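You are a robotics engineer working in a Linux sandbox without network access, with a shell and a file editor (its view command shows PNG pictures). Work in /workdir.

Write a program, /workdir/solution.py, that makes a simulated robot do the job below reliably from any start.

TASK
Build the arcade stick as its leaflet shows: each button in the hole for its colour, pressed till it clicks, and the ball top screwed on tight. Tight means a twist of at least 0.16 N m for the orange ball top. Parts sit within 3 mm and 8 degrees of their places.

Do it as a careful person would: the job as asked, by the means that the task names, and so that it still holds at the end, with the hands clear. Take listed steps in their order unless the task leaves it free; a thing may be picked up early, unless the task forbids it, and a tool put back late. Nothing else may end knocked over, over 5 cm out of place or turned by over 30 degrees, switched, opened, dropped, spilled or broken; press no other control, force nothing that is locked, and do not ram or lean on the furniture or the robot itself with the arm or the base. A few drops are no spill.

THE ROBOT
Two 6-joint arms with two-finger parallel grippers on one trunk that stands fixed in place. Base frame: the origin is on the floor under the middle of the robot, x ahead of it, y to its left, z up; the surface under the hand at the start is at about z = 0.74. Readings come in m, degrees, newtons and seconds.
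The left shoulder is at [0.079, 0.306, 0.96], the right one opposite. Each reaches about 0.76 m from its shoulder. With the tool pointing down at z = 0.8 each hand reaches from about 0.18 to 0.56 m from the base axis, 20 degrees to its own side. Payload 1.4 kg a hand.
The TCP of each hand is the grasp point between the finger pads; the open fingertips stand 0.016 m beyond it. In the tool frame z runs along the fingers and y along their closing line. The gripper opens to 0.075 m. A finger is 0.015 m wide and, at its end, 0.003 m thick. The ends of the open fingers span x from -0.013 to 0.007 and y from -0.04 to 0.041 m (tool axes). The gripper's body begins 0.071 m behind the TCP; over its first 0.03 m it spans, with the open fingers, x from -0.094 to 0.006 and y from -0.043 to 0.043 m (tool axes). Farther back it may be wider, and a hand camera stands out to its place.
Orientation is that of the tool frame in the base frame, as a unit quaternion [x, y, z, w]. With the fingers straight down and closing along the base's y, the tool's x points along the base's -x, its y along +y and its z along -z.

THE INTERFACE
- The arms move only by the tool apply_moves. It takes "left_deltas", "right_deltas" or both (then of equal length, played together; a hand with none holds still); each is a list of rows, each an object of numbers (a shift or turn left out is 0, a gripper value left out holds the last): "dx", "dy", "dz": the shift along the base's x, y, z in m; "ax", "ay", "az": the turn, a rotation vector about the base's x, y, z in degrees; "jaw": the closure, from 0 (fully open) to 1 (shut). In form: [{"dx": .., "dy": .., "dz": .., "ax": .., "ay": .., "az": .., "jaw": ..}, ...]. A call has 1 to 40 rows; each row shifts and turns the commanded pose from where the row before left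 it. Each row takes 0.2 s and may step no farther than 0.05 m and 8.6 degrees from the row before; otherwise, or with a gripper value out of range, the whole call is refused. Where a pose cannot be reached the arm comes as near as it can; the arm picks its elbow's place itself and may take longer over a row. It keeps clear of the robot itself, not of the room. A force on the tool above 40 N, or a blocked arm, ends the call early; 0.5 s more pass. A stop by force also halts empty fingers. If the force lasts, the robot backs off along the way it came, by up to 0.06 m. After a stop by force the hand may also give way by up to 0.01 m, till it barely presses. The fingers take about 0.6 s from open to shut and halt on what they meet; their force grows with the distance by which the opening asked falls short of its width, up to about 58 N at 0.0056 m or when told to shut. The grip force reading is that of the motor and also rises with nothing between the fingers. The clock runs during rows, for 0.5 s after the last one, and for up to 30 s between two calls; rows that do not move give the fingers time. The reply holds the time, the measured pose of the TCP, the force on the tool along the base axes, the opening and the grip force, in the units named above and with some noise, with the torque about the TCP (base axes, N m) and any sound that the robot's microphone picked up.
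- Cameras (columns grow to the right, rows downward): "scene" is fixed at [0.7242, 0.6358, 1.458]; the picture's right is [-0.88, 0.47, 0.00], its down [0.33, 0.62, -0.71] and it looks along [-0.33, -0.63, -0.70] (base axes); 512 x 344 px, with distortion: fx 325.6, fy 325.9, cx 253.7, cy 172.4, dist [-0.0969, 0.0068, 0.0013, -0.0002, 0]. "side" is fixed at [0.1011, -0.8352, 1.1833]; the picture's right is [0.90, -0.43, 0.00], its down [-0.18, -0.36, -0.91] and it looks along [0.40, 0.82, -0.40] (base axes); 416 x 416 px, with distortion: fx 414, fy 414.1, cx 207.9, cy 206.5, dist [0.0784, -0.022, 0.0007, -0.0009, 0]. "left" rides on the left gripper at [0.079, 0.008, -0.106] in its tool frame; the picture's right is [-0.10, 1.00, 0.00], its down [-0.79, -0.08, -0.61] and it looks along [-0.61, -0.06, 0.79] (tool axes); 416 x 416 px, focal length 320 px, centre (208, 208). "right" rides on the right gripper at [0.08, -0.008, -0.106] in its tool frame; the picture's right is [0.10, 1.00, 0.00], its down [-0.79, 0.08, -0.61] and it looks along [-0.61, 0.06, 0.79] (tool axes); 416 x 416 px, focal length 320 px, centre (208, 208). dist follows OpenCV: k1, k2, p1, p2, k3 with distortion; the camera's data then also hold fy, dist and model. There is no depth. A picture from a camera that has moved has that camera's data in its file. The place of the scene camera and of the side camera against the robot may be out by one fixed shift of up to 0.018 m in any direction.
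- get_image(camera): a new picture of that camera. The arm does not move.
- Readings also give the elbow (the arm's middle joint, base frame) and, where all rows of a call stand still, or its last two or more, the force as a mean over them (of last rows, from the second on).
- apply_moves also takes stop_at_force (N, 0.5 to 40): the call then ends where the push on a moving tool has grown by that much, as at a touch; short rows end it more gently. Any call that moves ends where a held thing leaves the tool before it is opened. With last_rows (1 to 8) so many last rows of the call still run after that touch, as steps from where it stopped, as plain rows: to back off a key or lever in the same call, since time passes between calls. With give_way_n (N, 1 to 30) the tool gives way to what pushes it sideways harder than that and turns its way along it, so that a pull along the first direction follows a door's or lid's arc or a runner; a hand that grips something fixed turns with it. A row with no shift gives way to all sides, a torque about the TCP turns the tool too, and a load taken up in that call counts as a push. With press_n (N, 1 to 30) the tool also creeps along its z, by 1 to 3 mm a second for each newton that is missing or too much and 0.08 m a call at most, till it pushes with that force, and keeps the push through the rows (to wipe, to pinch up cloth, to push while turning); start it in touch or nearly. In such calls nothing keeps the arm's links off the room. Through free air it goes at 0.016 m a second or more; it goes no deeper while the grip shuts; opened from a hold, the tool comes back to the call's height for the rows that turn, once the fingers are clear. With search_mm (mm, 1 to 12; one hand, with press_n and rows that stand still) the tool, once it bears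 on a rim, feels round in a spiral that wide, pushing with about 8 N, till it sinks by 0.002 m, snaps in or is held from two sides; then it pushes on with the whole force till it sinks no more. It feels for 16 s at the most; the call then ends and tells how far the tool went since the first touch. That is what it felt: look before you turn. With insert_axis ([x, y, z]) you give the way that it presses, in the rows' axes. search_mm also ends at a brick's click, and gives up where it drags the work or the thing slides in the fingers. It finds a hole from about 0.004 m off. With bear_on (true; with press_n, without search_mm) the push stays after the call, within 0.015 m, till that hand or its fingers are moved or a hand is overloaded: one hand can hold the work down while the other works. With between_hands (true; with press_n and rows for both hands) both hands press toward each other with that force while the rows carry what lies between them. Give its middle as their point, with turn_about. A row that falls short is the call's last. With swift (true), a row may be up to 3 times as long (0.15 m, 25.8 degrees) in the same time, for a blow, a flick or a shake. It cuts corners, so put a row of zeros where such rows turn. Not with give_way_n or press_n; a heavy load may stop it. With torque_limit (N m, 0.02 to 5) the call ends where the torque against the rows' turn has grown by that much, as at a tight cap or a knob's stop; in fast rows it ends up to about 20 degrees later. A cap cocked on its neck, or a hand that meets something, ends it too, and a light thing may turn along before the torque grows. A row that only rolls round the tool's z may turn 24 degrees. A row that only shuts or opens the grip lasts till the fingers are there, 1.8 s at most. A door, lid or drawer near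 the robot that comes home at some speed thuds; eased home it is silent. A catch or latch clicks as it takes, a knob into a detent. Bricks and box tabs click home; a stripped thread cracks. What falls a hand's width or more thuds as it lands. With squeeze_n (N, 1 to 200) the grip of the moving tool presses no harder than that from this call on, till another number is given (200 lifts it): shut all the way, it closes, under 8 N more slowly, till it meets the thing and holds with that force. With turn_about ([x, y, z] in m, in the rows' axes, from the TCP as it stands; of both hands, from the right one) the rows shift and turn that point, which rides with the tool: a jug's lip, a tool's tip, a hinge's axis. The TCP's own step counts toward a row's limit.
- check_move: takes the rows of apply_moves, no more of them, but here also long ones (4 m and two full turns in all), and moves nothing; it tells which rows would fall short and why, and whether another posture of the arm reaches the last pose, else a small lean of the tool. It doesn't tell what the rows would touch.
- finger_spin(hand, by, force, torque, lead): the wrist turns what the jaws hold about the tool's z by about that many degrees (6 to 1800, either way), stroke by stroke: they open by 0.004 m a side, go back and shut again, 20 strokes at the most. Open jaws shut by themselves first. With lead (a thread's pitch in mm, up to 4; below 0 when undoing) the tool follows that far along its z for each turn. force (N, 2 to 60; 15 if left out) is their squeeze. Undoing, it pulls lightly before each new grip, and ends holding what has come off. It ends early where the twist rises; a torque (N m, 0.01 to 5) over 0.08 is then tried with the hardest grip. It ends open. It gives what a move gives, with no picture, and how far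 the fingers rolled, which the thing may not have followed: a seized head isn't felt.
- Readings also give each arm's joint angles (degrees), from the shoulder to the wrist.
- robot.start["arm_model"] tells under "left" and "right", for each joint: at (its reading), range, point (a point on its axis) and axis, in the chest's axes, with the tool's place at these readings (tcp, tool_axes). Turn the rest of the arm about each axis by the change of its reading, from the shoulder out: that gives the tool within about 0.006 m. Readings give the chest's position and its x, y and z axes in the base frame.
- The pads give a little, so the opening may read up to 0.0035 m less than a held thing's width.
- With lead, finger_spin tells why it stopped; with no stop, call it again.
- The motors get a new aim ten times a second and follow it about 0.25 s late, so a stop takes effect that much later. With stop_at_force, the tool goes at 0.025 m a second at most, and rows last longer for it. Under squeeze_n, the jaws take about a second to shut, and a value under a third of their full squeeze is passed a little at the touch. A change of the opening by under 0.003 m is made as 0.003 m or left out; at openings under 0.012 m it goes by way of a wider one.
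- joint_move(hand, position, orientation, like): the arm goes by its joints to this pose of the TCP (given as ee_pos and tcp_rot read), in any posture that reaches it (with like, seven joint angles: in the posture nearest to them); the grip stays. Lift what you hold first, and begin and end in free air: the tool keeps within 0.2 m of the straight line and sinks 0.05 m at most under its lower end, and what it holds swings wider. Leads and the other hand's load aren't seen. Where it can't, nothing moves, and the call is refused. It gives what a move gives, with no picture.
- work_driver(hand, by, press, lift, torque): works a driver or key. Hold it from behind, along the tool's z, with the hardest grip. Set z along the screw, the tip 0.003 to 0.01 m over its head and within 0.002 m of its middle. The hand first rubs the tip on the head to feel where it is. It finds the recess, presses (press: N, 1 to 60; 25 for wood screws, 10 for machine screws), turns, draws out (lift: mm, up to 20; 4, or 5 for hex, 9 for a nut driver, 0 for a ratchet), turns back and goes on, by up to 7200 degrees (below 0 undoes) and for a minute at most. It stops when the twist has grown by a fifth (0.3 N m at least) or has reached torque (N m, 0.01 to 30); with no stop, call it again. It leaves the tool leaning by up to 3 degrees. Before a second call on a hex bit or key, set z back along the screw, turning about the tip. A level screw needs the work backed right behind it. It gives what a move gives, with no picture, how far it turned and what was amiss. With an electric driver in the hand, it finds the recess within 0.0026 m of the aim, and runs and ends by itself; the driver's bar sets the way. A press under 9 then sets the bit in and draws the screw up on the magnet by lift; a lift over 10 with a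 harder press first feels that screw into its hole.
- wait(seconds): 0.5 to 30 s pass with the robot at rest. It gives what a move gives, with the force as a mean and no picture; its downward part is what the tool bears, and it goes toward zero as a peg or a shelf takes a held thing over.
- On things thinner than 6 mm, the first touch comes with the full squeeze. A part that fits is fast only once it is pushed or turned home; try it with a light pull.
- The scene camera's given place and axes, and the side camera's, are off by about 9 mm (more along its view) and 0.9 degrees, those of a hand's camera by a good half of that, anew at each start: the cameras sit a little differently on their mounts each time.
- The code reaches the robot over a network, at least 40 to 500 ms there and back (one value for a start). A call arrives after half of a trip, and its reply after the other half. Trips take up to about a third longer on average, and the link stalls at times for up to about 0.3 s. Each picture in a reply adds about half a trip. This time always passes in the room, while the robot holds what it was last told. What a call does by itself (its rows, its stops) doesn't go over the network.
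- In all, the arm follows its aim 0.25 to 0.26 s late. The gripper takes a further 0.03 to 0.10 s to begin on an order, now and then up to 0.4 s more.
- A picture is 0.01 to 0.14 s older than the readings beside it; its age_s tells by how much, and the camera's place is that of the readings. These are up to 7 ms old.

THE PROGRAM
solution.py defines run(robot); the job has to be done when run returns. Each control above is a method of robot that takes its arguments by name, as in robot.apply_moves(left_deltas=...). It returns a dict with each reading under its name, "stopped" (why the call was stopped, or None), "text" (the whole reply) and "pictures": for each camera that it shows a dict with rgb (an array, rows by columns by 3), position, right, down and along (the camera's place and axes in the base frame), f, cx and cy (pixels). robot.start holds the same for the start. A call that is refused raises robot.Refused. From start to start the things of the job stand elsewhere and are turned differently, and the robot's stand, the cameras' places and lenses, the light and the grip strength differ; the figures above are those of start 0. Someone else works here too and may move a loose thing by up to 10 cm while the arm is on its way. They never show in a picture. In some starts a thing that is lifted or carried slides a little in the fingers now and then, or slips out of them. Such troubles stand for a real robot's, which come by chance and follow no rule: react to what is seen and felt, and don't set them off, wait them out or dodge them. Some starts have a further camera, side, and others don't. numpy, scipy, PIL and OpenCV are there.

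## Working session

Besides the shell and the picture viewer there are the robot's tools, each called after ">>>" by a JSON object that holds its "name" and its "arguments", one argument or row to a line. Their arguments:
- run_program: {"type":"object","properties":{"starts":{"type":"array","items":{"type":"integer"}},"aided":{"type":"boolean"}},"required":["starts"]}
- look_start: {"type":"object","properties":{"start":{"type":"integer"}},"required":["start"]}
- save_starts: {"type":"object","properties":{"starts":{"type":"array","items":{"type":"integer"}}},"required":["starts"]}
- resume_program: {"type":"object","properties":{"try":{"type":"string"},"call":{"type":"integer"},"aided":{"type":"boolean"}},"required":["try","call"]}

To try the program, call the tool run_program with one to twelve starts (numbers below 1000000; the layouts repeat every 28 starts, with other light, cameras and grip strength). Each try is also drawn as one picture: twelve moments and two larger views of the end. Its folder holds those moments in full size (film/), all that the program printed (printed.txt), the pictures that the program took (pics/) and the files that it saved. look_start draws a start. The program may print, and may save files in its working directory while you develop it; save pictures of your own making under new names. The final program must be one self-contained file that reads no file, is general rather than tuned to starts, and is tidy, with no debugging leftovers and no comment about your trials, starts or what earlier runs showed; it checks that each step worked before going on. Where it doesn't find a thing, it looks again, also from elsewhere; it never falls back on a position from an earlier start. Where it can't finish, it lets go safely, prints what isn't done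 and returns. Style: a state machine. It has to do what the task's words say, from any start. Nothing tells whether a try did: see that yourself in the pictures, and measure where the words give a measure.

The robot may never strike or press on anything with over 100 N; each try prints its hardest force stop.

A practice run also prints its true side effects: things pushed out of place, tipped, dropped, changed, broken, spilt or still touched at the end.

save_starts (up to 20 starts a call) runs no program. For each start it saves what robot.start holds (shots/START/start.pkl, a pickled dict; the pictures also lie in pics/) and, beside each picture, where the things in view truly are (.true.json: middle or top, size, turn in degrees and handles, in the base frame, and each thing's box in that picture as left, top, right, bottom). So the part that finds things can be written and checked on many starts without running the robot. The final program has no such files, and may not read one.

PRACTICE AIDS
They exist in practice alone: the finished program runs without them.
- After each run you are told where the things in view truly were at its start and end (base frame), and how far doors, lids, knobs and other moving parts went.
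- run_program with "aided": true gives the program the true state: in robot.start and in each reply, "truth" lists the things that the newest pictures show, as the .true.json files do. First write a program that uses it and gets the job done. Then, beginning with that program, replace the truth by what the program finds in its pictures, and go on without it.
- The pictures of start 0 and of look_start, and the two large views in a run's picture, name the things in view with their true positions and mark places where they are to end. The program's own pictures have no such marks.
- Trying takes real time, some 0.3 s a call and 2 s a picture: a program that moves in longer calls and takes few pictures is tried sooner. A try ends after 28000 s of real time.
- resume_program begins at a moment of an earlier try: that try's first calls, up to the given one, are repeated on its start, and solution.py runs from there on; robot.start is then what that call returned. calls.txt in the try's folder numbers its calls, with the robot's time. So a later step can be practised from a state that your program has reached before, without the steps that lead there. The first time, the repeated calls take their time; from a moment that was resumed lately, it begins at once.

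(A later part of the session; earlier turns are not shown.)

```bash
cd /workdir && cat src/m0_head.py src/m1_arm.py
```

```text
"""Builds the arcade stick as its leaflet shows.

The program is a state machine (see Builder). It finds the case, calibrates the arms against
the rings printed on it, surveys the table for the parts, and then fits them in the leaflet's
order. Every part is measured before it is taken, in the hand, and once more where it sits.
Lengths are in metres and angles in radians, unless a name or a factor says otherwise.
"""
import copy
import itertools
from collections import Counter
from dataclasses import dataclass
from functools import cached_property

import cv2
import numpy as np
from scipy import ndimage
from scipy.spatial.transform import Rotation

MM = 1e-3
DEG = np.pi / 180
UP = np.array([0.0, 0.0, 1.0])
SIDES = ('left', 'right')

# The case, in its own frame: origin in the middle of its top, x toward the buttons and
# y toward the stripes.
TABLE = 0.74
CASE_HALF = np.array([150, 100]) * MM
CASE_HEIGHT = 56 * MM
STICK = np.array([-95, 15]) * MM
SMALL_HOLES = np.array([(-125, 77), (-60, 77)]) * MM
BIG_HOLES = np.array([(-5, 22), (36, 34), (77, 34), (118, 26),
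                      (-5, -20), (36, -8), (77, -8), (118, -16)]) * MM
PEGS = np.array([(-80, -74), (80, -74)]) * MM
RINGS = ([(c, 15.55 * MM) for c in SMALL_HOLES] + [(c, 18.55 * MM) for c in BIG_HOLES]
         + [(STICK, 33.65 * MM)])
STRIPES = np.array([(-30, 141, 90.3, 5), (-20, 141, 81, 3.5)]) * MM   # x from, x to, y, width


# ---------------------------------------------------------------------------------------------
# Rigid transforms, as (stacks of) 4 x 4 matrices

def rigid(rotation, position):
    rotation, position = np.asarray(rotation, float), np.asarray(position, float)
    pose = np.zeros(np.broadcast_shapes(rotation.shape[:-2], position.shape[:-1]) + (4, 4))
    pose[..., :3, :3], pose[..., :3, 3], pose[..., 3, 3] = rotation, position, 1
    return pose


def shift(x=0.0, y=0.0, z=0.0):
    return rigid(np.eye(3), np.stack(np.broadcast_arrays(x, y, z), -1))


def turn(axis, angle):
    """A turn about the axis 'x', 'y' or 'z'."""
    i, j = {'x': (1, 2), 'y': (2, 0), 'z': (0, 1)}[axis]
    pose = np.tile(np.eye(4), np.shape(angle) + (1, 1))
    pose[..., i, i] = pose[..., j, j] = np.cos(angle)
    pose[..., j, i], pose[..., i, j] = np.sin(angle), -np.sin(angle)
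    return pose


def invert(pose):
    back = np.swapaxes(pose[..., :3, :3], -1, -2)
    return rigid(back, -(back @ pose[..., :3, 3:])[..., 0])


def carry(pose, points):
    """Points (n x 3) taken along by a pose, or by each of a stack of poses."""
    return points @ np.swapaxes(pose[..., :3, :3], -1, -2) + pose[..., None, :3, 3]


def displaced(pose, step):
    """The pose, shifted by step[:3] and turned about its own origin by step[3:] (base axes)."""
    step = np.asarray(step, float)
    spin = Rotation.from_rotvec(step[..., 3:].reshape(-1, 3)).as_matrix()
    spin = spin.reshape(step.shape[:-1] + (3, 3))
    return rigid(spin @ pose[..., :3, :3], pose[..., :3, 3] + step[..., :3])


def step_between(start, end):
    """The step for which displaced(start, step) is end."""
    spin = end[..., :3, :3] @ np.swapaxes(start[..., :3, :3], -1, -2)
    angles = Rotation.from_matrix(spin.reshape(-1, 3, 3)).as_rotvec()
    return np.concatenate([end[..., :3, 3] - start[..., :3, 3],
                           angles.reshape(spin.shape[:-1])], -1)


def length(vectors):
    return np.linalg.norm(vectors, axis=-1)


def unit(vectors):
    return vectors / (length(vectors)[..., None] + 1e-12)


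def tilt_of(pose):
    """The angle between a pose's z and the vertical."""
    return np.arccos(np.clip(pose[..., 2, 2], -1, 1))


def bearing(vector):
    return np.arctan2(vector[..., 1], vector[..., 0])


def wrap(angle):
    return (angle + np.pi) % (2 * np.pi) - np.pi


def cross_matrix(v):
    return np.array([[0, -v[2], v[1]], [v[2], 0, -v[0]], [-v[1], v[0], 0]])


def transfer(source, target):
    """Maps a step about the point source to the same motion as a step about the point target."""
    matrix = np.eye(6)
    matrix[:3, 3:] = -cross_matrix(np.asarray(target) - source)
    return matrix


def columns(*spreads):
    """Steps (as columns) along and about the base's axes, one for each spread that is not zero."""
    return np.diag(spreads)[:, np.nonzero(spreads)[0]]


@dataclass
class Guess:
    """A pose, with the steps (as columns; one standard deviation each) by which it may be off."""
    pose: np.ndarray
    doubt: np.ndarray

    def carried(self, pose):
        return Guess(pose @ self.pose, np.kron(np.eye(2), pose[:3, :3]) @ self.doubt)

    def widened(self, *doubts):
        vectors, values, _ = np.linalg.svd(np.hstack((self.doubt,) + doubts), full_matrices=False)
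        return Guess(self.pose, (vectors * values)[:, values > 1e-7])


FINGERS_DOWN = turn('y', np.pi)


def tool_pose(position, heading, pitch):
    """The tool, with its fingers leaning by pitch from straight down toward the heading."""
    return rigid(np.eye(3), position) @ turn('z', heading) @ turn('y', -pitch) @ FINGERS_DOWN


@dataclass
class Solid:
    """A box (three half sizes) or a drum along z (radius, half height) round its pose's origin."""
    pose: np.ndarray
    half: tuple

    def distance(self, points):
        local = abs((points - self.pose[:3, 3]) @ self.pose[:3, :3])
        if len(self.half) == 2:
            local = np.stack([np.hypot(local[..., 0], local[..., 1]), local[..., 2]], -1)
        beyond = local - self.half
        return length(np.maximum(beyond, 0)) + np.minimum(beyond.max(-1), 0)

    def corners(self):
        if len(self.half) == 3:
            return carry(self.pose, box_corners(np.negative(self.half), self.half))
        radius, height = self.half
        return carry(self.pose, np.vstack([circle(radius, z, 16) for z in (-height, height)]))

    @cached_property
    def bounds(self):
        return np.array([self.corners().min(0), self.corners().max(0)])


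def box_corners(low, high):
    return np.array(list(itertools.product(*zip(low, high))), float)


def circle(radius, height, count):
    angle = np.linspace(0, 2 * np.pi, count, endpoint=False)
    return np.c_[radius * np.cos(angle), radius * np.sin(angle), np.full(count, height)]


def drum(pose, radius, low, high):
    return Solid(pose @ shift(z=(low + high) / 2), (radius, (high - low) / 2))


def block(pose, low, high):
    low, high = np.array(low), np.array(high)
    return Solid(pose @ shift(*(low + high) / 2), tuple((high - low) / 2))


# ---------------------------------------------------------------------------------------------
# The arms: kinematics, calibration and motion

class Chain:
    """The nominal kinematics of an arm. Points in the arm's plane are complex: reach + i height."""

    def __init__(self, start, side):
        model = start['arm_model'][side]
        joints = [0, 1, 3, 4, 5, 6]
        chest = rigid(np.transpose(start['chest axes']), start['chest position'])
        points = carry(chest, np.array(model['point'])[joints])
        sense = np.array([-np.sign(model['axis'][0][2]), 1, 1, 1, 1, 1])
        at = np.array(model['at'])[joints] * sense * DEG
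        axis = chest[:3, :3] @ model['axis'][5]
        wrist = points[4] + axis * ((points[5] - points[4]) @ axis)
        self.limits = np.sort(np.array(model['range'])[joints].T * sense * DEG, axis=0)
        self.base = points[0] * [1, 1, 0]
        flat = carry(turn('z', at[0]), np.vstack([points[1:4], wrist]) - self.base) @ [1, 0, 1j]
        self.shoulder = flat[0]
        self.links = np.diff(flat) * np.exp(1j * np.cumsum(at[1:4]))
        self.first_pose = chest @ rigid(np.transpose(model['tool_axes']), model['tcp'])
        self.hand = -carry(invert(self.first_pose), wrist[None])[0]

    def flat_joints(self, q):
        """The elbow, the forearm's end and the wrist's middle in the arm's plane."""
        return self.shoulder + np.cumsum(self.links * np.exp(-1j * np.cumsum(q[..., 1:4], -1)), -1)

    def joint_places(self, q):
        flat, heading = self.flat_joints(q), -q[..., :1]
        return self.base + np.stack([flat.real * np.cos(heading), flat.real * np.sin(heading),
                                     flat.imag], -1)

    def forward(self, q):
        return (rigid(np.eye(3), self.joint_places(q)[..., 2, :]) @ turn('z', -q[..., 0])
                @ turn('y', q[..., 1:4].sum(-1) - np.pi) @ turn('x', q[..., 4] - np.pi / 2)
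                @ turn('z', q[..., 5]) @ FINGERS_DOWN @ shift(*self.hand))

    def inverse(self, pose):
        """The joint angles for a pose; out of reach, those of the stretched arm."""
        wrist = pose[..., :3, 3] - pose[..., :3, :3] @ self.hand - self.base
        q1 = -np.arctan2(wrist[..., 1], wrist[..., 0])
        m = turn('z', q1) @ pose @ FINGERS_DOWN
        total = np.arctan2(m[..., 0, 2], m[..., 2, 2]) + np.pi
        q5 = np.pi / 2 - np.arcsin(np.clip(m[..., 1, 2], -1, 1))
        q6 = np.arctan2(m[..., 1, 0], m[..., 1, 1])
        upper, fore, last = self.links
        span = length(wrist[..., :2]) + 1j * wrist[..., 2] - last * np.exp(-1j * total)
        span = span - self.shoulder
        bend = (abs(span) ** 2 - abs(upper) ** 2 - abs(fore) ** 2) / (2 * abs(upper * fore))
        q3 = np.angle(fore / upper) + np.arccos(np.clip(bend, -1, 1))
        q2 = np.angle((upper + fore * np.exp(-1j * q3)) / span)
        return np.stack([q1, q2, q3, total - q2 - q3, q5, q6], -1)

    def slack(self, q):
        """How far the joints are from their limits, and the elbow from being nearly straight."""
        to_limits = np.minimum(q - self.limits[0], self.limits[1] - q).min(-1)
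        bend = q[..., 2] - np.angle(self.links[1] / self.links[0])
        return np.minimum(to_limits, (bend - 14 * DEG) / 2)

    def gravity(self, q):
        """Rough torques (N m) of the arm's weight on its joints 2 to 5."""
        elbow, forearm, wrist = np.moveaxis(self.flat_joints(q).real, -1, 0)
        lean, roll = q[..., 1:4].sum(-1), q[..., 4]
        hand = wrist + 0.069 * np.sin(lean) * np.sin(roll)
        joints = [self.shoulder.real, elbow, forearm]
        masses = [(1.0, (joints[0] + elbow) / 2), (0.9, (elbow + forearm) / 2),
                  (0.4, (forearm + wrist) / 2), (1.05, hand)]
        torques = [sum(m * (r - joints[k]) for m, r in masses[k:]) for k in range(3)]
        return 9.81 * np.stack(torques + [-1.05 * 0.069 * np.cos(lean) * np.cos(roll)], -1)


# What lies between an arm's readings and its true pose: a step of its base, offsets of its six
# joints, the give of joints 2 to 5 per N m, and a step of its camera on the tool.
BASE, OFFSETS, GIVE, MOUNT = slice(0, 6), slice(6, 12), slice(12, 16), slice(16, 22)
ERROR_MEAN = np.r_[0, 0, 0, 0, -0.9 * DEG, 0, np.zeros(6),
                   np.array([0.05, 0.02, 0.33, 0.65]) * DEG, np.zeros(6)]
ERROR_SPREAD = np.r_[[4 * MM] * 3, np.array([0.25, 0.4, 0.4]) * DEG,
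                     np.array([0.4, 0.5, 0.4, 3.3, 1.8, 3.0, 0.02, 0.04, 0.12, 0.15]) * DEG,
                     [5 * MM] * 3, [0.5 * DEG] * 3]
UNMODELLED = np.r_[[0.4 * MM] * 3, [0.07 * DEG] * 3]
BACKLASH = 0.1 * DEG
STIFFNESS = np.array([80, 80, 80, 10, 10, 10])   # of the joints' servos, N m per radian


class Arm:
    """One arm. Poses are true ones unless they are called readings."""

    def __init__(self, link, side):
        self.link, self.side = link, side
        self.chain = Chain(link.state, side)
        self.given_mount = invert(self.chain.first_pose) @ camera_pose(link.state['pictures'][side])
        self.pivot = tool_pose(self.chain.base + [0.29, 0, 0.8], 0, 0)
        self.errors, self.error_spread = ERROR_MEAN.copy(), np.diag(ERROR_SPREAD)
        self.sightings, self.finger_fit, self.calibrated = [], None, False
        self.command, self.in_step = self.reading, False
        self.shunned = []      # poses of the tool at which something has gone wrong

    # -- the error model

    def bent(self, q, errors):
        give = errors[..., GIVE] * self.chain.gravity(q)
        return q + errors[..., OFFSETS] + np.pad(give, [(0, 0)] * (give.ndim - 1) + [(1, 1)])

    def base_pose(self, errors):
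        """The arm's base, which is set so that the tool is about right at the pivot."""
        there = self.chain.forward(self.bent(self.chain.inverse(self.pivot), errors))
        return (displaced(rigid(np.eye(3), self.pivot[:3, 3]), errors[..., BASE])
                @ rigid(np.eye(3), -there[..., :3, 3]))

    def true_pose(self, q, errors=None):
        errors = self.errors if errors is None else errors
        return self.base_pose(errors) @ self.chain.forward(self.bent(q, errors))

    def joints_for(self, pose):
        """The joint readings at which the tool truly has the pose."""
        wanted = self.chain.inverse(invert(self.base_pose(self.errors)) @ pose)
        q = wanted - self.errors[OFFSETS]
        for _ in range(2):
            q = q + wanted - self.bent(q, self.errors)
        return q

    def slack(self, q):
        bend = self.bent(q, self.errors)[..., 2] - np.angle(self.chain.links[1] / self.chain.links[0])
        return np.minimum(self.chain.slack(q), (bend - 10 * DEG) / 2)

    def mount(self, errors=None):
        return displaced(self.given_mount, (self.errors if errors is None else errors)[..., MOUNT])

    def camera(self, q, errors=None):
        return self.true_pose(q, errors) @ self.mount(errors)

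    def play(self, q):
        """Steps of the camera (as columns) that the error model cannot foresee."""
        camera, tool = self.camera(q)[:3, 3], self.true_pose(q)[:3, 3]
        return np.c_[transfer(tool, camera) * UNMODELLED,
                     transfer(self.chain.base, camera)[:, 5] * BACKLASH]

    def doubt(self, q):
        """Steps of the camera (as columns) that span all that is unknown about its pose."""
        trials = self.camera(q, self.errors + 0.1 * self.error_spread.T)
        return np.c_[10 * step_between(self.camera(q), trials).T, self.play(q)]

    def calibrate(self, case, case_spread):
        """Fits the errors to the sightings of the case and of the fingers; returns the case's pose."""
        q = np.array([s.q for s in self.sightings])
        seen = case @ np.array([s.camera for s in self.sightings])
        weights = np.array([np.linalg.inv(np.linalg.cholesky(s.noise)) for s in self.sightings])
        spread = np.r_[ERROR_SPREAD, case_spread]
        mean = np.r_[ERROR_MEAN, np.zeros(6)]

        def misfits(x):
            x = x * spread + mean
            moved = displaced(case, x[:, None, 22:]) @ invert(case) @ seen
            steps = step_between(moved, self.camera(q, x[:, None, :22]))
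            steps = (weights @ steps[..., None])[..., 0]
            if self.finger_fit is None:
                return steps
            mount, weight = self.finger_fit
            fingers = step_between(mount, self.mount(x[:, :22])) @ weight.T
            return np.concatenate([steps, fingers[:, None]], 1)

        x = np.zeros(len(mean))
        for tolerance in (1e4, 1e4, 100, 30, 30, 30):
            trials = misfits(x + 1e-3 * np.eye(len(x) + 1, len(x), -1))
            trust = 1 / np.sqrt(1 + (trials[0] ** 2).sum(-1, keepdims=True) / tolerance)
            slope = ((trials[1:] - trials[0]) * trust / 1e-3).reshape(len(x), -1)
            information = slope @ slope.T + np.eye(len(x))
            x = x - np.linalg.solve(information, slope @ (trials[0] * trust).ravel() + x)
        self.errors = (x * spread + mean)[:22]
        self.error_spread = ERROR_SPREAD[:, None] * np.linalg.cholesky(
            np.linalg.inv(information)[:22, :22])
        self.misfits = length(trials[0])
        self.calibrated = (self.misfits < 4).sum() > max(5, 0.7 * len(self.misfits))
        return displaced(case, x[22:] * case_spread)

    # -- readings

    def read(self, name):
        return self.link.state[f'{self.side}_{name}']

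    @property
    def reading(self):
        return rigid(Rotation.from_quat(self.read('tcp_rot')).as_matrix(), self.read('ee_pos'))

    @property
    def q(self):
        return self.chain.inverse(self.reading)

    @property
    def pose(self):
        return self.true_pose(self.q)

    @property
    def opening(self):
        return self.read('gripper_width')

    # -- motion

    def rows(self, steps, opening=None, **options):
        """Plays steps of the commanded pose; returns why they were stopped, if they were.

        The robot rounds each row, so what is lost in one is made up in the next.
        """
        rows, wanted, command = [], self.command, self.command
        for step in steps:
            wanted = displaced(wanted, step)
            row = np.rint(step_between(command, wanted) / ROW_UNITS / ROW_GRAIN) * ROW_GRAIN
            command = displaced(command, row * ROW_UNITS)
            rows.append(dict(zip(('dx', 'dy', 'dz', 'ax', 'ay', 'az'), row.round(4).tolist())))
        if opening is not None:
            rows[0]['jaw'] = float(np.clip(1 - opening / FULL_OPENING, 0, 1))
        for first in range(0, len(rows), 40):
            reply = self.link.call('apply_moves', **{f'{self.side}_deltas': rows[first:first + 40]},
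                                   **options)
            stopped = reply['stopped'] or 'out of reach' in reply['text'] and 'falls short'
            if stopped:
                self.command, self.in_step = self.reading, False
                return stopped
        self.command = command
        return None

    def get_in_step(self):
        """In free air, makes the robot's commanded pose and the one kept here the same again."""
        if not self.in_step:
            self.command = self.reading
            self.link.call('joint_move', hand=self.side, position=self.read('ee_pos'),
                           orientation=self.read('tcp_rot'), like=self.read('joint angles'))
            self.in_step = True

    def follow(self, path, stride=40 * MM, swing=7 * DEG, **options):
        """Goes through the joint readings of the path."""
        steps, last = [], self.command
        for pose in self.chain.forward(np.atleast_2d(path)):
            step = step_between(last, pose)
            count = int(max(length(step[:3]) / stride, length(step[3:]) / swing)) + 1
            steps += [step / count] * count
            last = pose
        return self.rows(steps, **options)

    def go(self, pose, **options):
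        """Commands a pose nearby; friction leaves the tool a little short of it."""
        return self.follow(self.joints_for(pose), **options)

    def descend(self, pose, **options):
        """Goes on down slowly, sideways first. The tool keeps its lag, so it ends at the pose."""
        step = step_between(self.reading, self.chain.forward(self.joints_for(pose)))
        count = max(int(abs(step[2]) / (2.5 * MM)), 1) + 1
        level = step * [1, 1, 0, 1, 1, 1]
        early = min(count, int(max(length(level[:3]) / (2 * MM), length(level[3:]) / DEG)) + 1)
        return self.rows([(step - level) / count + level * (k < early) / early for k in range(count)],
                         **options)

    def bear(self, poses, forces, **options):
        """Goes through poses at which the tool is held up, and pushes there with the forces."""
        q = self.joints_for(poses)
        nudged = self.chain.forward(q[:, None] + 1e-4 * np.eye(6))[..., :3, 3]
        levers = (nudged - self.chain.forward(q)[:, None, :3, 3]) / 1e-4
        torques = (levers @ np.asarray(forces)[..., None])[..., 0]
        return self.follow(q + torques / STIFFNESS, **options)

    def grip(self, opening, **options):
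        """Works the fingers where the tool is, with no pull left in the joints."""
        lag = step_between(self.command, self.reading)
        count = int(max(length(lag[:3]) / (30 * MM), length(lag[3:]) / (7 * DEG))) + 1
        self.rows([lag / count] * count)
        return self.rows([np.zeros(6)], opening=opening, **options)


ROW_UNITS = np.array([1, 1, 1, DEG, DEG, DEG])
ROW_GRAIN = np.repeat([1e-4, 0.01], 3)
FULL_OPENING = 75 * MM


class Link:
    """The robot, with its newest readings and what its microphone has picked up."""

    def __init__(self, robot):
        self.robot, self.state, self.sounds = robot, dict(robot.start), []

    def call(self, name, **arguments):
        reply = getattr(self.robot, name)(**arguments)
        self.state.update(reply)
        if reply.get('heard'):
            self.sounds.append(str(reply['heard']))
        return reply
```

```bash
cd /workdir && cp -r src old/src_ctx8 && cat src/m3_plan.py src/m4_bench.py
```

```text
# ---------------------------------------------------------------------------------------------
# Keeping clear of things

def finger_surface():
    """Points on a finger (mm), each with the room that it needs."""
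    points = []
    for z in (16, 10, 3, -5, -14, -24, -36, -50, -64):
        far = np.interp(z, (-70, -20, 10, 16), (-64, -30.3, -11, -7))
        thick = np.interp(z, (-50, -28, -16, 8, 16), (23, 14.5, 8.6, 3.8, 3))
        room = np.interp(z, (-50, 3), (5, 0))
        for t in np.linspace(0, 1, int((6.5 - far) / (7 + room * 2)) + 2):
            x = 6.5 + t * (far - 6.5)
            points.append((x, thick + t * (min(thick, 6) - thick), z, room))
            if t in (0, 1):
                points.append((x, 0, z, room))
    return np.array(points)


FINGER_SURFACE = finger_surface()
FINGER_ROOM = 12 * MM      # by which the fingers open wider than a part
BODY_BALLS = np.array([(x, y, -94, 33) for x in (-72, -44, -16) for y in (-28, 28)]
                      + [(-44, 0, -135, 55), (20, 0, -120, 14), (45, 0, -116, 12), (62, 0, -112, 11)]) * MM


def hand_balls(arm, opening):
    """Balls (x, y, z, radius) in the tool's frame that cover the hand and its camera."""
    fingers = [np.c_[points, FINGER_SURFACE[:, 3] * MM]
               for points in finger_points(FINGER_SURFACE[:, :3], opening)]
    return np.vstack(fingers + [BODY_BALLS, np.r_[arm.given_mount[:3, 3], 11 * MM]])


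def link_balls(arm, q):
    """Balls along the forearm and the wrist, for a stack of joint readings."""
    elbow, forearm, wrist = np.moveaxis(arm.chain.joint_places(q), -2, 0)
    places = np.stack([elbow + t * (forearm - elbow) for t in np.linspace(0, 1, 5)] + [wrist], -2)
    return places, np.full(6, 55 * MM)


def clearance(arm, q, balls, solids, limit=20 * MM):
    """For each of a stack of joint readings, the least room between arm and things, up to limit."""
    links, link_radii = link_balls(arm, q)
    points = np.concatenate([carry(arm.true_pose(q), balls[:, :3]), links], 1).reshape(-1, 3)
    radii = np.tile(np.r_[balls[:, 3], link_radii], len(q))
    room = np.minimum(points[:, 2] - radii - TABLE, limit)
    low, high = (points.T.astype(np.float32, 'C') + np.float32(sign * (radii + limit)) for sign in (-1, 1))
    lowest, highest = low.min(1, initial=np.inf), high.max(1, initial=-np.inf)
    for solid in solids:
        first, last = np.float32(solid.bounds)
        if (lowest < last).all() and (highest > first).all():
            near = np.flatnonzero(((low < last[:, None]) & (high > first[:, None])).all(0))
            room[near] = np.minimum(room[near], solid.distance(points[near]) - radii[near])
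    return room.reshape(len(q), len(balls) + len(link_radii)).min(1)


def apart(first, last):
    """How far the hand moves, at the most, between joint readings."""
    return abs(last - first) @ [0.6, 0.6, 0.4, 0.25, 0.2, 0.12]


def between(first, last, spacing):
    """Joint readings from first (left out) to last, no farther apart than spacing."""
    return np.linspace(first, last, int(apart(first, last) / spacing) + 2)[1:]


def detours(arm, q):
    """Joint readings by which a path may leave q: lifted, high up, then ever farther at random."""
    pose = arm.true_pose(q)
    outward = unit((pose[:3, 3] - arm.chain.base) * [1, 1, 0])
    lifts = np.array([(40, 0), (40, 40), (80, 20), (80, 80), (0, 60), (130, 130)]) * MM
    high = tool_pose(arm.chain.base + 0.3 * outward + UP, bearing(outward), 10 * DEG)
    steps = np.random.default_rng(0).normal(np.r_[0.7 * UP, 0, 0, 0], 1, (50, 6))
    steps *= np.repeat([60 * MM, 15 * DEG], 3) * np.linspace(0.3, 1.5, len(steps))[:, None]
    return arm.joints_for(np.array([*rigid(np.eye(3), lifts @ [UP, -outward]) @ pose, high,
                                    *displaced(pose, steps)]))


def find_path(arm, start, goal, balls, solids, margin):
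    """Joint readings that lead from start to goal, clear of all things by the margin; or None."""
    ends = np.array([start, goal])
    spare = clearance(arm, ends, balls, solids) - 1.5 * MM

    def free(first, last):
        steps = between(first, last, 12 * MM)
        needed = (spare + apart(steps[:, None], ends) / 8).min(1, initial=margin)
        return (clearance(arm, steps, balls, solids) >= needed).all()

    def route_to(q, routes):
        nearest = sorted(routes, key=lambda route: apart(route[-1], q))[:4]
        return next((route for route in nearest if free(route[-1], q)), None)

    def corners():
        trees = [[start]], [[goal]]
        for pair in zip(detours(arm, start), detours(arm, goal)):
            for k, q in enumerate(pair):
                if arm.slack(q) > DEG and (own := route_to(q, trees[k])):
                    trees[k].append(own + [q])
                    if other := route_to(q, trees[1 - k]):
                        return (own + [q] + other[::-1])[::1 - 2 * k]
        return None

    route = [start, goal] if free(start, goal) else corners()
    if route is None:
        return None
    path = []
    while len(route) > 1:
        skip = next((k for k in range(len(route) - 1, 1, -1) if free(route[0], route[k])), 1)
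        path += list(between(route[0], route[skip], 2.5 * margin))
        route = route[skip:]


def vantages(arm, balls, solids, target, nearest, count, seed):
    """Tool poses, unlike each other, from which the camera sees the target from close by."""
    rng, n = np.random.default_rng(seed), 4000
    headings = bearing(target - arm.chain.base) + rng.uniform(-80, 80, n) * DEG
    tools = (tool_pose(np.zeros(3), headings, rng.uniform(-35, 40, n) * DEG)
             @ turn('x', rng.uniform(-15, 15, n) * DEG))
    cameras, distances = tools @ arm.mount(), nearest + rng.uniform(0, 0.6, n) ** 2
    aims = unit(cameras[:, :3, 2] - 0.3 * cameras[:, :3, 1])
    tools[:, :3, 3] = (target + rng.normal(size=(n, 3)) * [1, 1, 0] * distances[:, None] / 10
                       - aims * distances[:, None] - cameras[:, :3, 3])
    q = arm.joints_for(tools)
    good = np.flatnonzero((arm.slack(q) > 4 * DEG) & (aims[:, 2] < -0.4))
    nearest_first, good = good[np.argsort(distances[good])], []
    for batch in np.array_split(nearest_first, len(nearest_first) // 400 + 1) if len(nearest_first) else []:
        batch = batch[clearance(arm, q[batch], balls, solids, 40 * MM) > 35 * MM]
        rays = target - aims[batch, None] * np.linspace(35 * MM, distances[batch], 10).T[..., None]
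        good += list(batch[np.min([solid.distance(rays) for solid in solids], (0, 2)) > 0])
        if len(good) > 120:
            break
    if not good:
        return []
    q = q[good] * [3, 2, 2, 1, 1.5, 0.7]
    chosen = [length(q - q.mean(0)).argmin()]
    while len(chosen) < min(count, len(q)):
        chosen.append(length(q[:, None] - q[chosen]).min(1).argmax())
    return list(tools[good][chosen])


# ---------------------------------------------------------------------------------------------
# Choosing how to move a part

HOVER = 50 * MM
TRANSFER_COST = 5.0
HEADING_STEP = 4 * DEG


def on_table(pose):
    return pose[..., 2, 3] < TABLE + CASE_HEIGHT - 12 * MM


def on_rails(washer):
    return abs(washer[2, 3] - TABLE - RAILS_HEIGHT) < 6 * MM


def way_up(tool):
    """The direction in which the hand comes to a part and leaves: over the case, straight up."""
    return unit(UP - tool[..., :3, 2] * on_table(tool)[..., None])


def posture_costs(arm, tools, opening, solids, care=0.0):
    """What speaks against each of a stack of tool poses; care is the extra weight of their lean."""
    costs = np.full(len(tools), np.inf)
    index = np.flatnonzero(tilt_of(tools) > np.pi - 64 * DEG)
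    if len(index):
        index = index[arm.slack(arm.joints_for(tools[index])) > DEG]
    if not len(index):
        return costs
    rises = way_up(tools[index]) * np.array([0, 0.4, 1])[:, None, None] * HOVER
    q = arm.joints_for(rigid(np.eye(3), rises) @ tools[index])
    slack = arm.slack(q).min(0)
    room = clearance(arm, q.reshape(-1, 6), hand_balls(arm, opening), solids, 12 * MM).reshape(3, -1).min(0)
    lean = np.pi - tilt_of(tools[index])
    costs[index] = (3 * np.maximum(1 - slack / (8 * DEG), 0) ** 2 + 8 * (1 - room / (12 * MM)) ** 2
                    + (lean / (40 * DEG)) ** 2 + care * (lean / (30 * DEG)) ** 2
                    + ((q[0, :, 4] - np.pi / 2) / (45 * DEG)) ** 2 + (q[0, :, 5] / (100 * DEG)) ** 2
                    + np.where((room < -0.5 * MM) | (slack < 0), np.inf, 0))
    for pose in arm.shunned:
        costs += 6 * (length(step_between(pose, tools) / np.repeat([30 * MM, 20 * DEG], 3)) < 1)
    return costs


def holding_costs(arm, shape, pose, solids, care=0.0):
    """For each grasp, what speaks against holding a part so at this pose, and the tool's pose."""
    racked = shape is WASHER and on_rails(pose)
    if isinstance(shape, Turned) and not racked:
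        favoured = UP if 45 * DEG < tilt_of(pose) < 135 * DEG else pose[:3, 3] - arm.chain.base
        pose = pose @ turn('z', bearing(favoured @ pose[:3, :3]))
    slants = shape.slants if on_table(pose) else np.zeros(1)
    slanted = shift(*shape.middle) @ turn('x', slants) @ shift(*-shape.middle)
    tools = ((pose @ shape.likes)[:, None] @ slanted).reshape(-1, 1, 4, 4) @ shape.grasps
    costs = posture_costs(arm, tools.reshape(-1, 4, 4), shape.width + FINGER_ROOM, solids, care)
    costs = costs.reshape(tools.shape[:2]) + np.tile(abs(slants) / (2 * DEG), len(shape.likes))[:, None]
    if racked:         # the pads must not pinch the rails' corners along with the washer
        costs += np.maximum(abs(tools[..., :2, 1] @ pose[:2, :2]) @ RAILS_HALF - 16 * MM, 0) / (0.2 * MM)
    best = costs.argmin(0), np.arange(len(shape.grasps))
    return costs[best], tools[best]


def grasp_costs(arm, shape):
    """What speaks against each grasp, wherever the part is."""
    balls = hand_balls(arm, shape.width + FINGER_ROOM)
    room = [solid.distance(carry(shape.grasps, balls[:, :3])) - balls[:, 3] for solid in shape.solids(np.eye(4))]
    return np.where(np.min(room, (0, 2)) > 0, shape.grasp_costs, np.inf)


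@dataclass
class Transfer:
    """One arm takes a part with the tool at a pose, and brings it to a spot or else to its seat."""
    cost: float
    arm: Arm
    take: np.ndarray
    spot: np.ndarray


def plan_transfer(arms, step, pose, seat, find_spots, solids, direct=True):
    """The first transfer on the cheapest way from where a part is to its seat.

    The way may lead over spots: poses at which the part is set down and taken anew. Unless
    direct is true, it has to lead over one at which the part stands upright.
    """
    shape = step.shape

    def options(pose, care=0.0):
        costs, tools = zip(*(holding_costs(arm, shape, pose, solids, care) for arm in arms))
        return np.concatenate(costs), np.concatenate(tools)

    taking, takes = options(pose)
    grasping = np.concatenate([grasp_costs(arm, shape) for arm in arms])
    seating = options(seat, step.care)[0] + grasping
    onward, goals = seating + (0 if direct else np.inf), np.full(len(seating), -1)
    spots = find_spots() if (taking + onward).min() > taking.min() + seating.min() + TRANSFER_COST + 1 else []
    if spots:
        resting = np.array([options(spot)[0] for spot in spots])
        trusted = np.array([[direct or tilt_of(spot) < DEG] for spot in spots])
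        for _ in range(3):
            remaining = (resting + np.where(trusted, np.minimum(seating, onward), onward)).min(1)
            by_spot = resting + grasping + TRANSFER_COST + remaining[:, None]
            better = by_spot.min(0) < onward
            onward[better], goals[better] = by_spot.min(0)[better], by_spot.argmin(0)[better]
    k = (taking + onward).argmin()
    return Transfer(taking[k] + onward[k], arms[k // len(shape.grasps)], takes[k],
                    spots[goals[k]] if goals[k] >= 0 else None)


def plan_delivery(arm, part, goals, solids, care=0.0):
    """The best pose of the tool at which the part that it holds is at one of the goals; or None."""
    likes = part.shape.likes
    if isinstance(part.shape, Turned):
        likes = (likes[:, None] @ turn('z', np.arange(5) * 3 * DEG)).reshape(-1, 4, 4)
    tools = (np.reshape(goals, (-1, 1, 4, 4)) @ likes @ invert(part.guess.pose)).reshape(-1, 4, 4)
    costs = posture_costs(arm, tools, part.shape.width + FINGER_ROOM, solids, care)
    return tools[costs.argmin()] if np.isfinite(costs).any() else None


def tools_about(arm, point, beyond, pitches):
    """Tool poses (pitches x headings, clockwise) that have a point so far beyond their TCP."""
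    headings = bearing(point - arm.chain.base) + np.arange(27, -28, -1) * HEADING_STEP
    return tool_pose(point, headings, np.array(pitches)[:, None] * DEG) @ shift(z=-beyond)


def plan_touch(arms, point, beyond, opening, solids):
    """The arm and the tool's pose, as upright as may be, with which to get at a point; or None.

    The first of the arms is preferred.
    """
    plans = []
    for arm in arms:
        tools = tools_about(arm, point, beyond, range(-30, 61, 5))[:, ::3].reshape(-1, 4, 4)
        costs = posture_costs(arm, tools, opening, solids, care=2) + 2 * (arm is not arms[0])
        plans += [(costs.min(), arm, tools[costs.argmin()])] * bool(np.isfinite(costs).any())
    return min(plans, key=lambda plan: plan[0])[1:] if plans else None


def plan_stroke(arms, centre, opening, solids):
    """The arm and the tool's poses for the best clockwise stroke round a ball; or None."""
    plans = []
    for arm in arms:
        for tools in tools_about(arm, centre, 7 * MM, range(-12, 50, 6)):
            costs = posture_costs(arm, tools, opening, solids)
            runs, _ = ndimage.label(costs < 5.5)
            run = runs == np.bincount(runs, runs > 0).argmax()
            if runs.any() and run.sum() > 8:
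                plans.append((min(run.sum(), 40) / (2 + costs[run].mean()), arm, tools[run][-40:]))
    return max(plans, key=lambda plan: plan[0])[1:] if plans else None


def dragged(case, way):
    """About where the case ends when it is slid over the table by its shaft."""
    for _ in range(8):
        lever = case[:3, :2] @ STICK
        spin = np.cross(lever, way / 8) / (0.125 ** 2 + lever @ lever)
        case = displaced(case, np.r_[way / 8 - np.cross(spin, lever), spin])
    return case

# ---------------------------------------------------------------------------------------------
# The job, and what is known about the things on the table

@dataclass
class Step:
    """A step of the leaflet. Heights are those of the part's foot above the case's top."""
    name: str
    shape: Shape
    place: np.ndarray
    home: float
    rims: tuple            # the heights at which the part has to slip into or over something
    release: float         # the height at which it is let go
    care: float            # how much a leaning tool is to be avoided
    leeway: float = 0.0    # how far it stays short of home till it is pressed or screwed

    def seat(self, case, height=None):
        return case @ shift(*self.place, self.home if height is None else height)


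def button_step(colour, shape, place):
    return Step(f'{colour} button', shape, place, -21 * MM, (0.0,), -10 * MM, 1.0, MM)


SHAFT_TIP, SHAFT_SHOULDER = 42 * MM, 32 * MM
STEPS = (
    [button_step(*step) for step in zip(('white', 'purple'), [SMALL_BUTTON] * 2, SMALL_HOLES)]
    + [button_step(colour, BIG_BUTTON, place) for colour, place in zip(
        ('red', 'yellow', 'green', 'blue', 'green', 'blue', 'red', 'yellow'), BIG_HOLES)]
    + [Step('shaft cover', COVER, STICK, 0.0, (SHAFT_TIP, SHAFT_SHOULDER), 12 * MM, 4.0),
       Step('dust washer', WASHER, STICK, 0.0, (COVER.height,), 12 * MM, 4.0),
       Step('ball top', BALL, STICK, SHAFT_SHOULDER, (SHAFT_TIP,), 36 * MM, 4.0, 5 * MM),
       Step('palm rest', REST, PEGS.mean(0), 0.0, (6 * MM,), 0.0, 2.0)])
SHAPES = {step.name: step.shape for step in STEPS}


@dataclass(eq=False)
class Part:
    name: str
    shape: Shape
    guess: Guess
    studied: bool = False      # whether it has been looked at from close by where it lies

    @property
    def place(self):
        return carry(self.guess.pose, self.shape.middle[None])[0]


ARM_BASES = np.array([(0.06, 0.3), (0.06, -0.3)])
PLATFORM = block(np.eye(4), (-0.11, -0.43, 0.80), (0.165, 0.43, 0.877))
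ROBOT_BODY = ([PLATFORM, drum(shift(-0.08), 0.05, 0.87, 1.6)]
              + [drum(shift(*base), 0.068, 0.87, 1.0) for base in ARM_BASES])


class Bench:
    """The case, the parts fitted to it, the loose parts and whatever else is in the way."""

    def __init__(self):
        self.case, self.fitted, self.loose = None, [], []
        self.terrain = self.rack = None       # the rack is the washer's pose on its rails

    @property
    def steps(self):
        """The steps that are still to do."""
        return STEPS[len(self.fitted):]

    def missing(self):
        """The names of the parts that are needed and whose places are not known."""
        needed = Counter(step.name for step in self.steps)
        return list((needed - Counter(part.name for part in self.loose)).elements())

    def with_case(self, case):
        other = copy.copy(self)
        other.case = case
        return other

    def on_case(self):
        """Solids of what stands on the case."""
        solids = [drum(self.case @ shift(*STICK), 4.5 * MM, 0, SHAFT_TIP)]
        solids += [drum(self.case @ shift(*peg), 4 * MM, 0, 8 * MM) for peg in PEGS]
        return solids + [solid for step in self.fitted
                         for solid in step.shape.solids(step.seat(self.case))]

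    def case_solid(self):
        return block(self.case, np.r_[-CASE_HALF, -CASE_HEIGHT], np.r_[CASE_HALF, 0])

    def things(self, without=None):
        """Solids of the things of the job."""
        solids = [solid for part in self.loose if part is not without
                  for solid in part.shape.solids(part.guess.pose)]
        return solids if self.case is None else solids + [self.case_solid()] + self.on_case()

    def solids(self, without=None):
        return self.things(without) + ROBOT_BODY + [self.terrain] * (self.terrain is not None)
```

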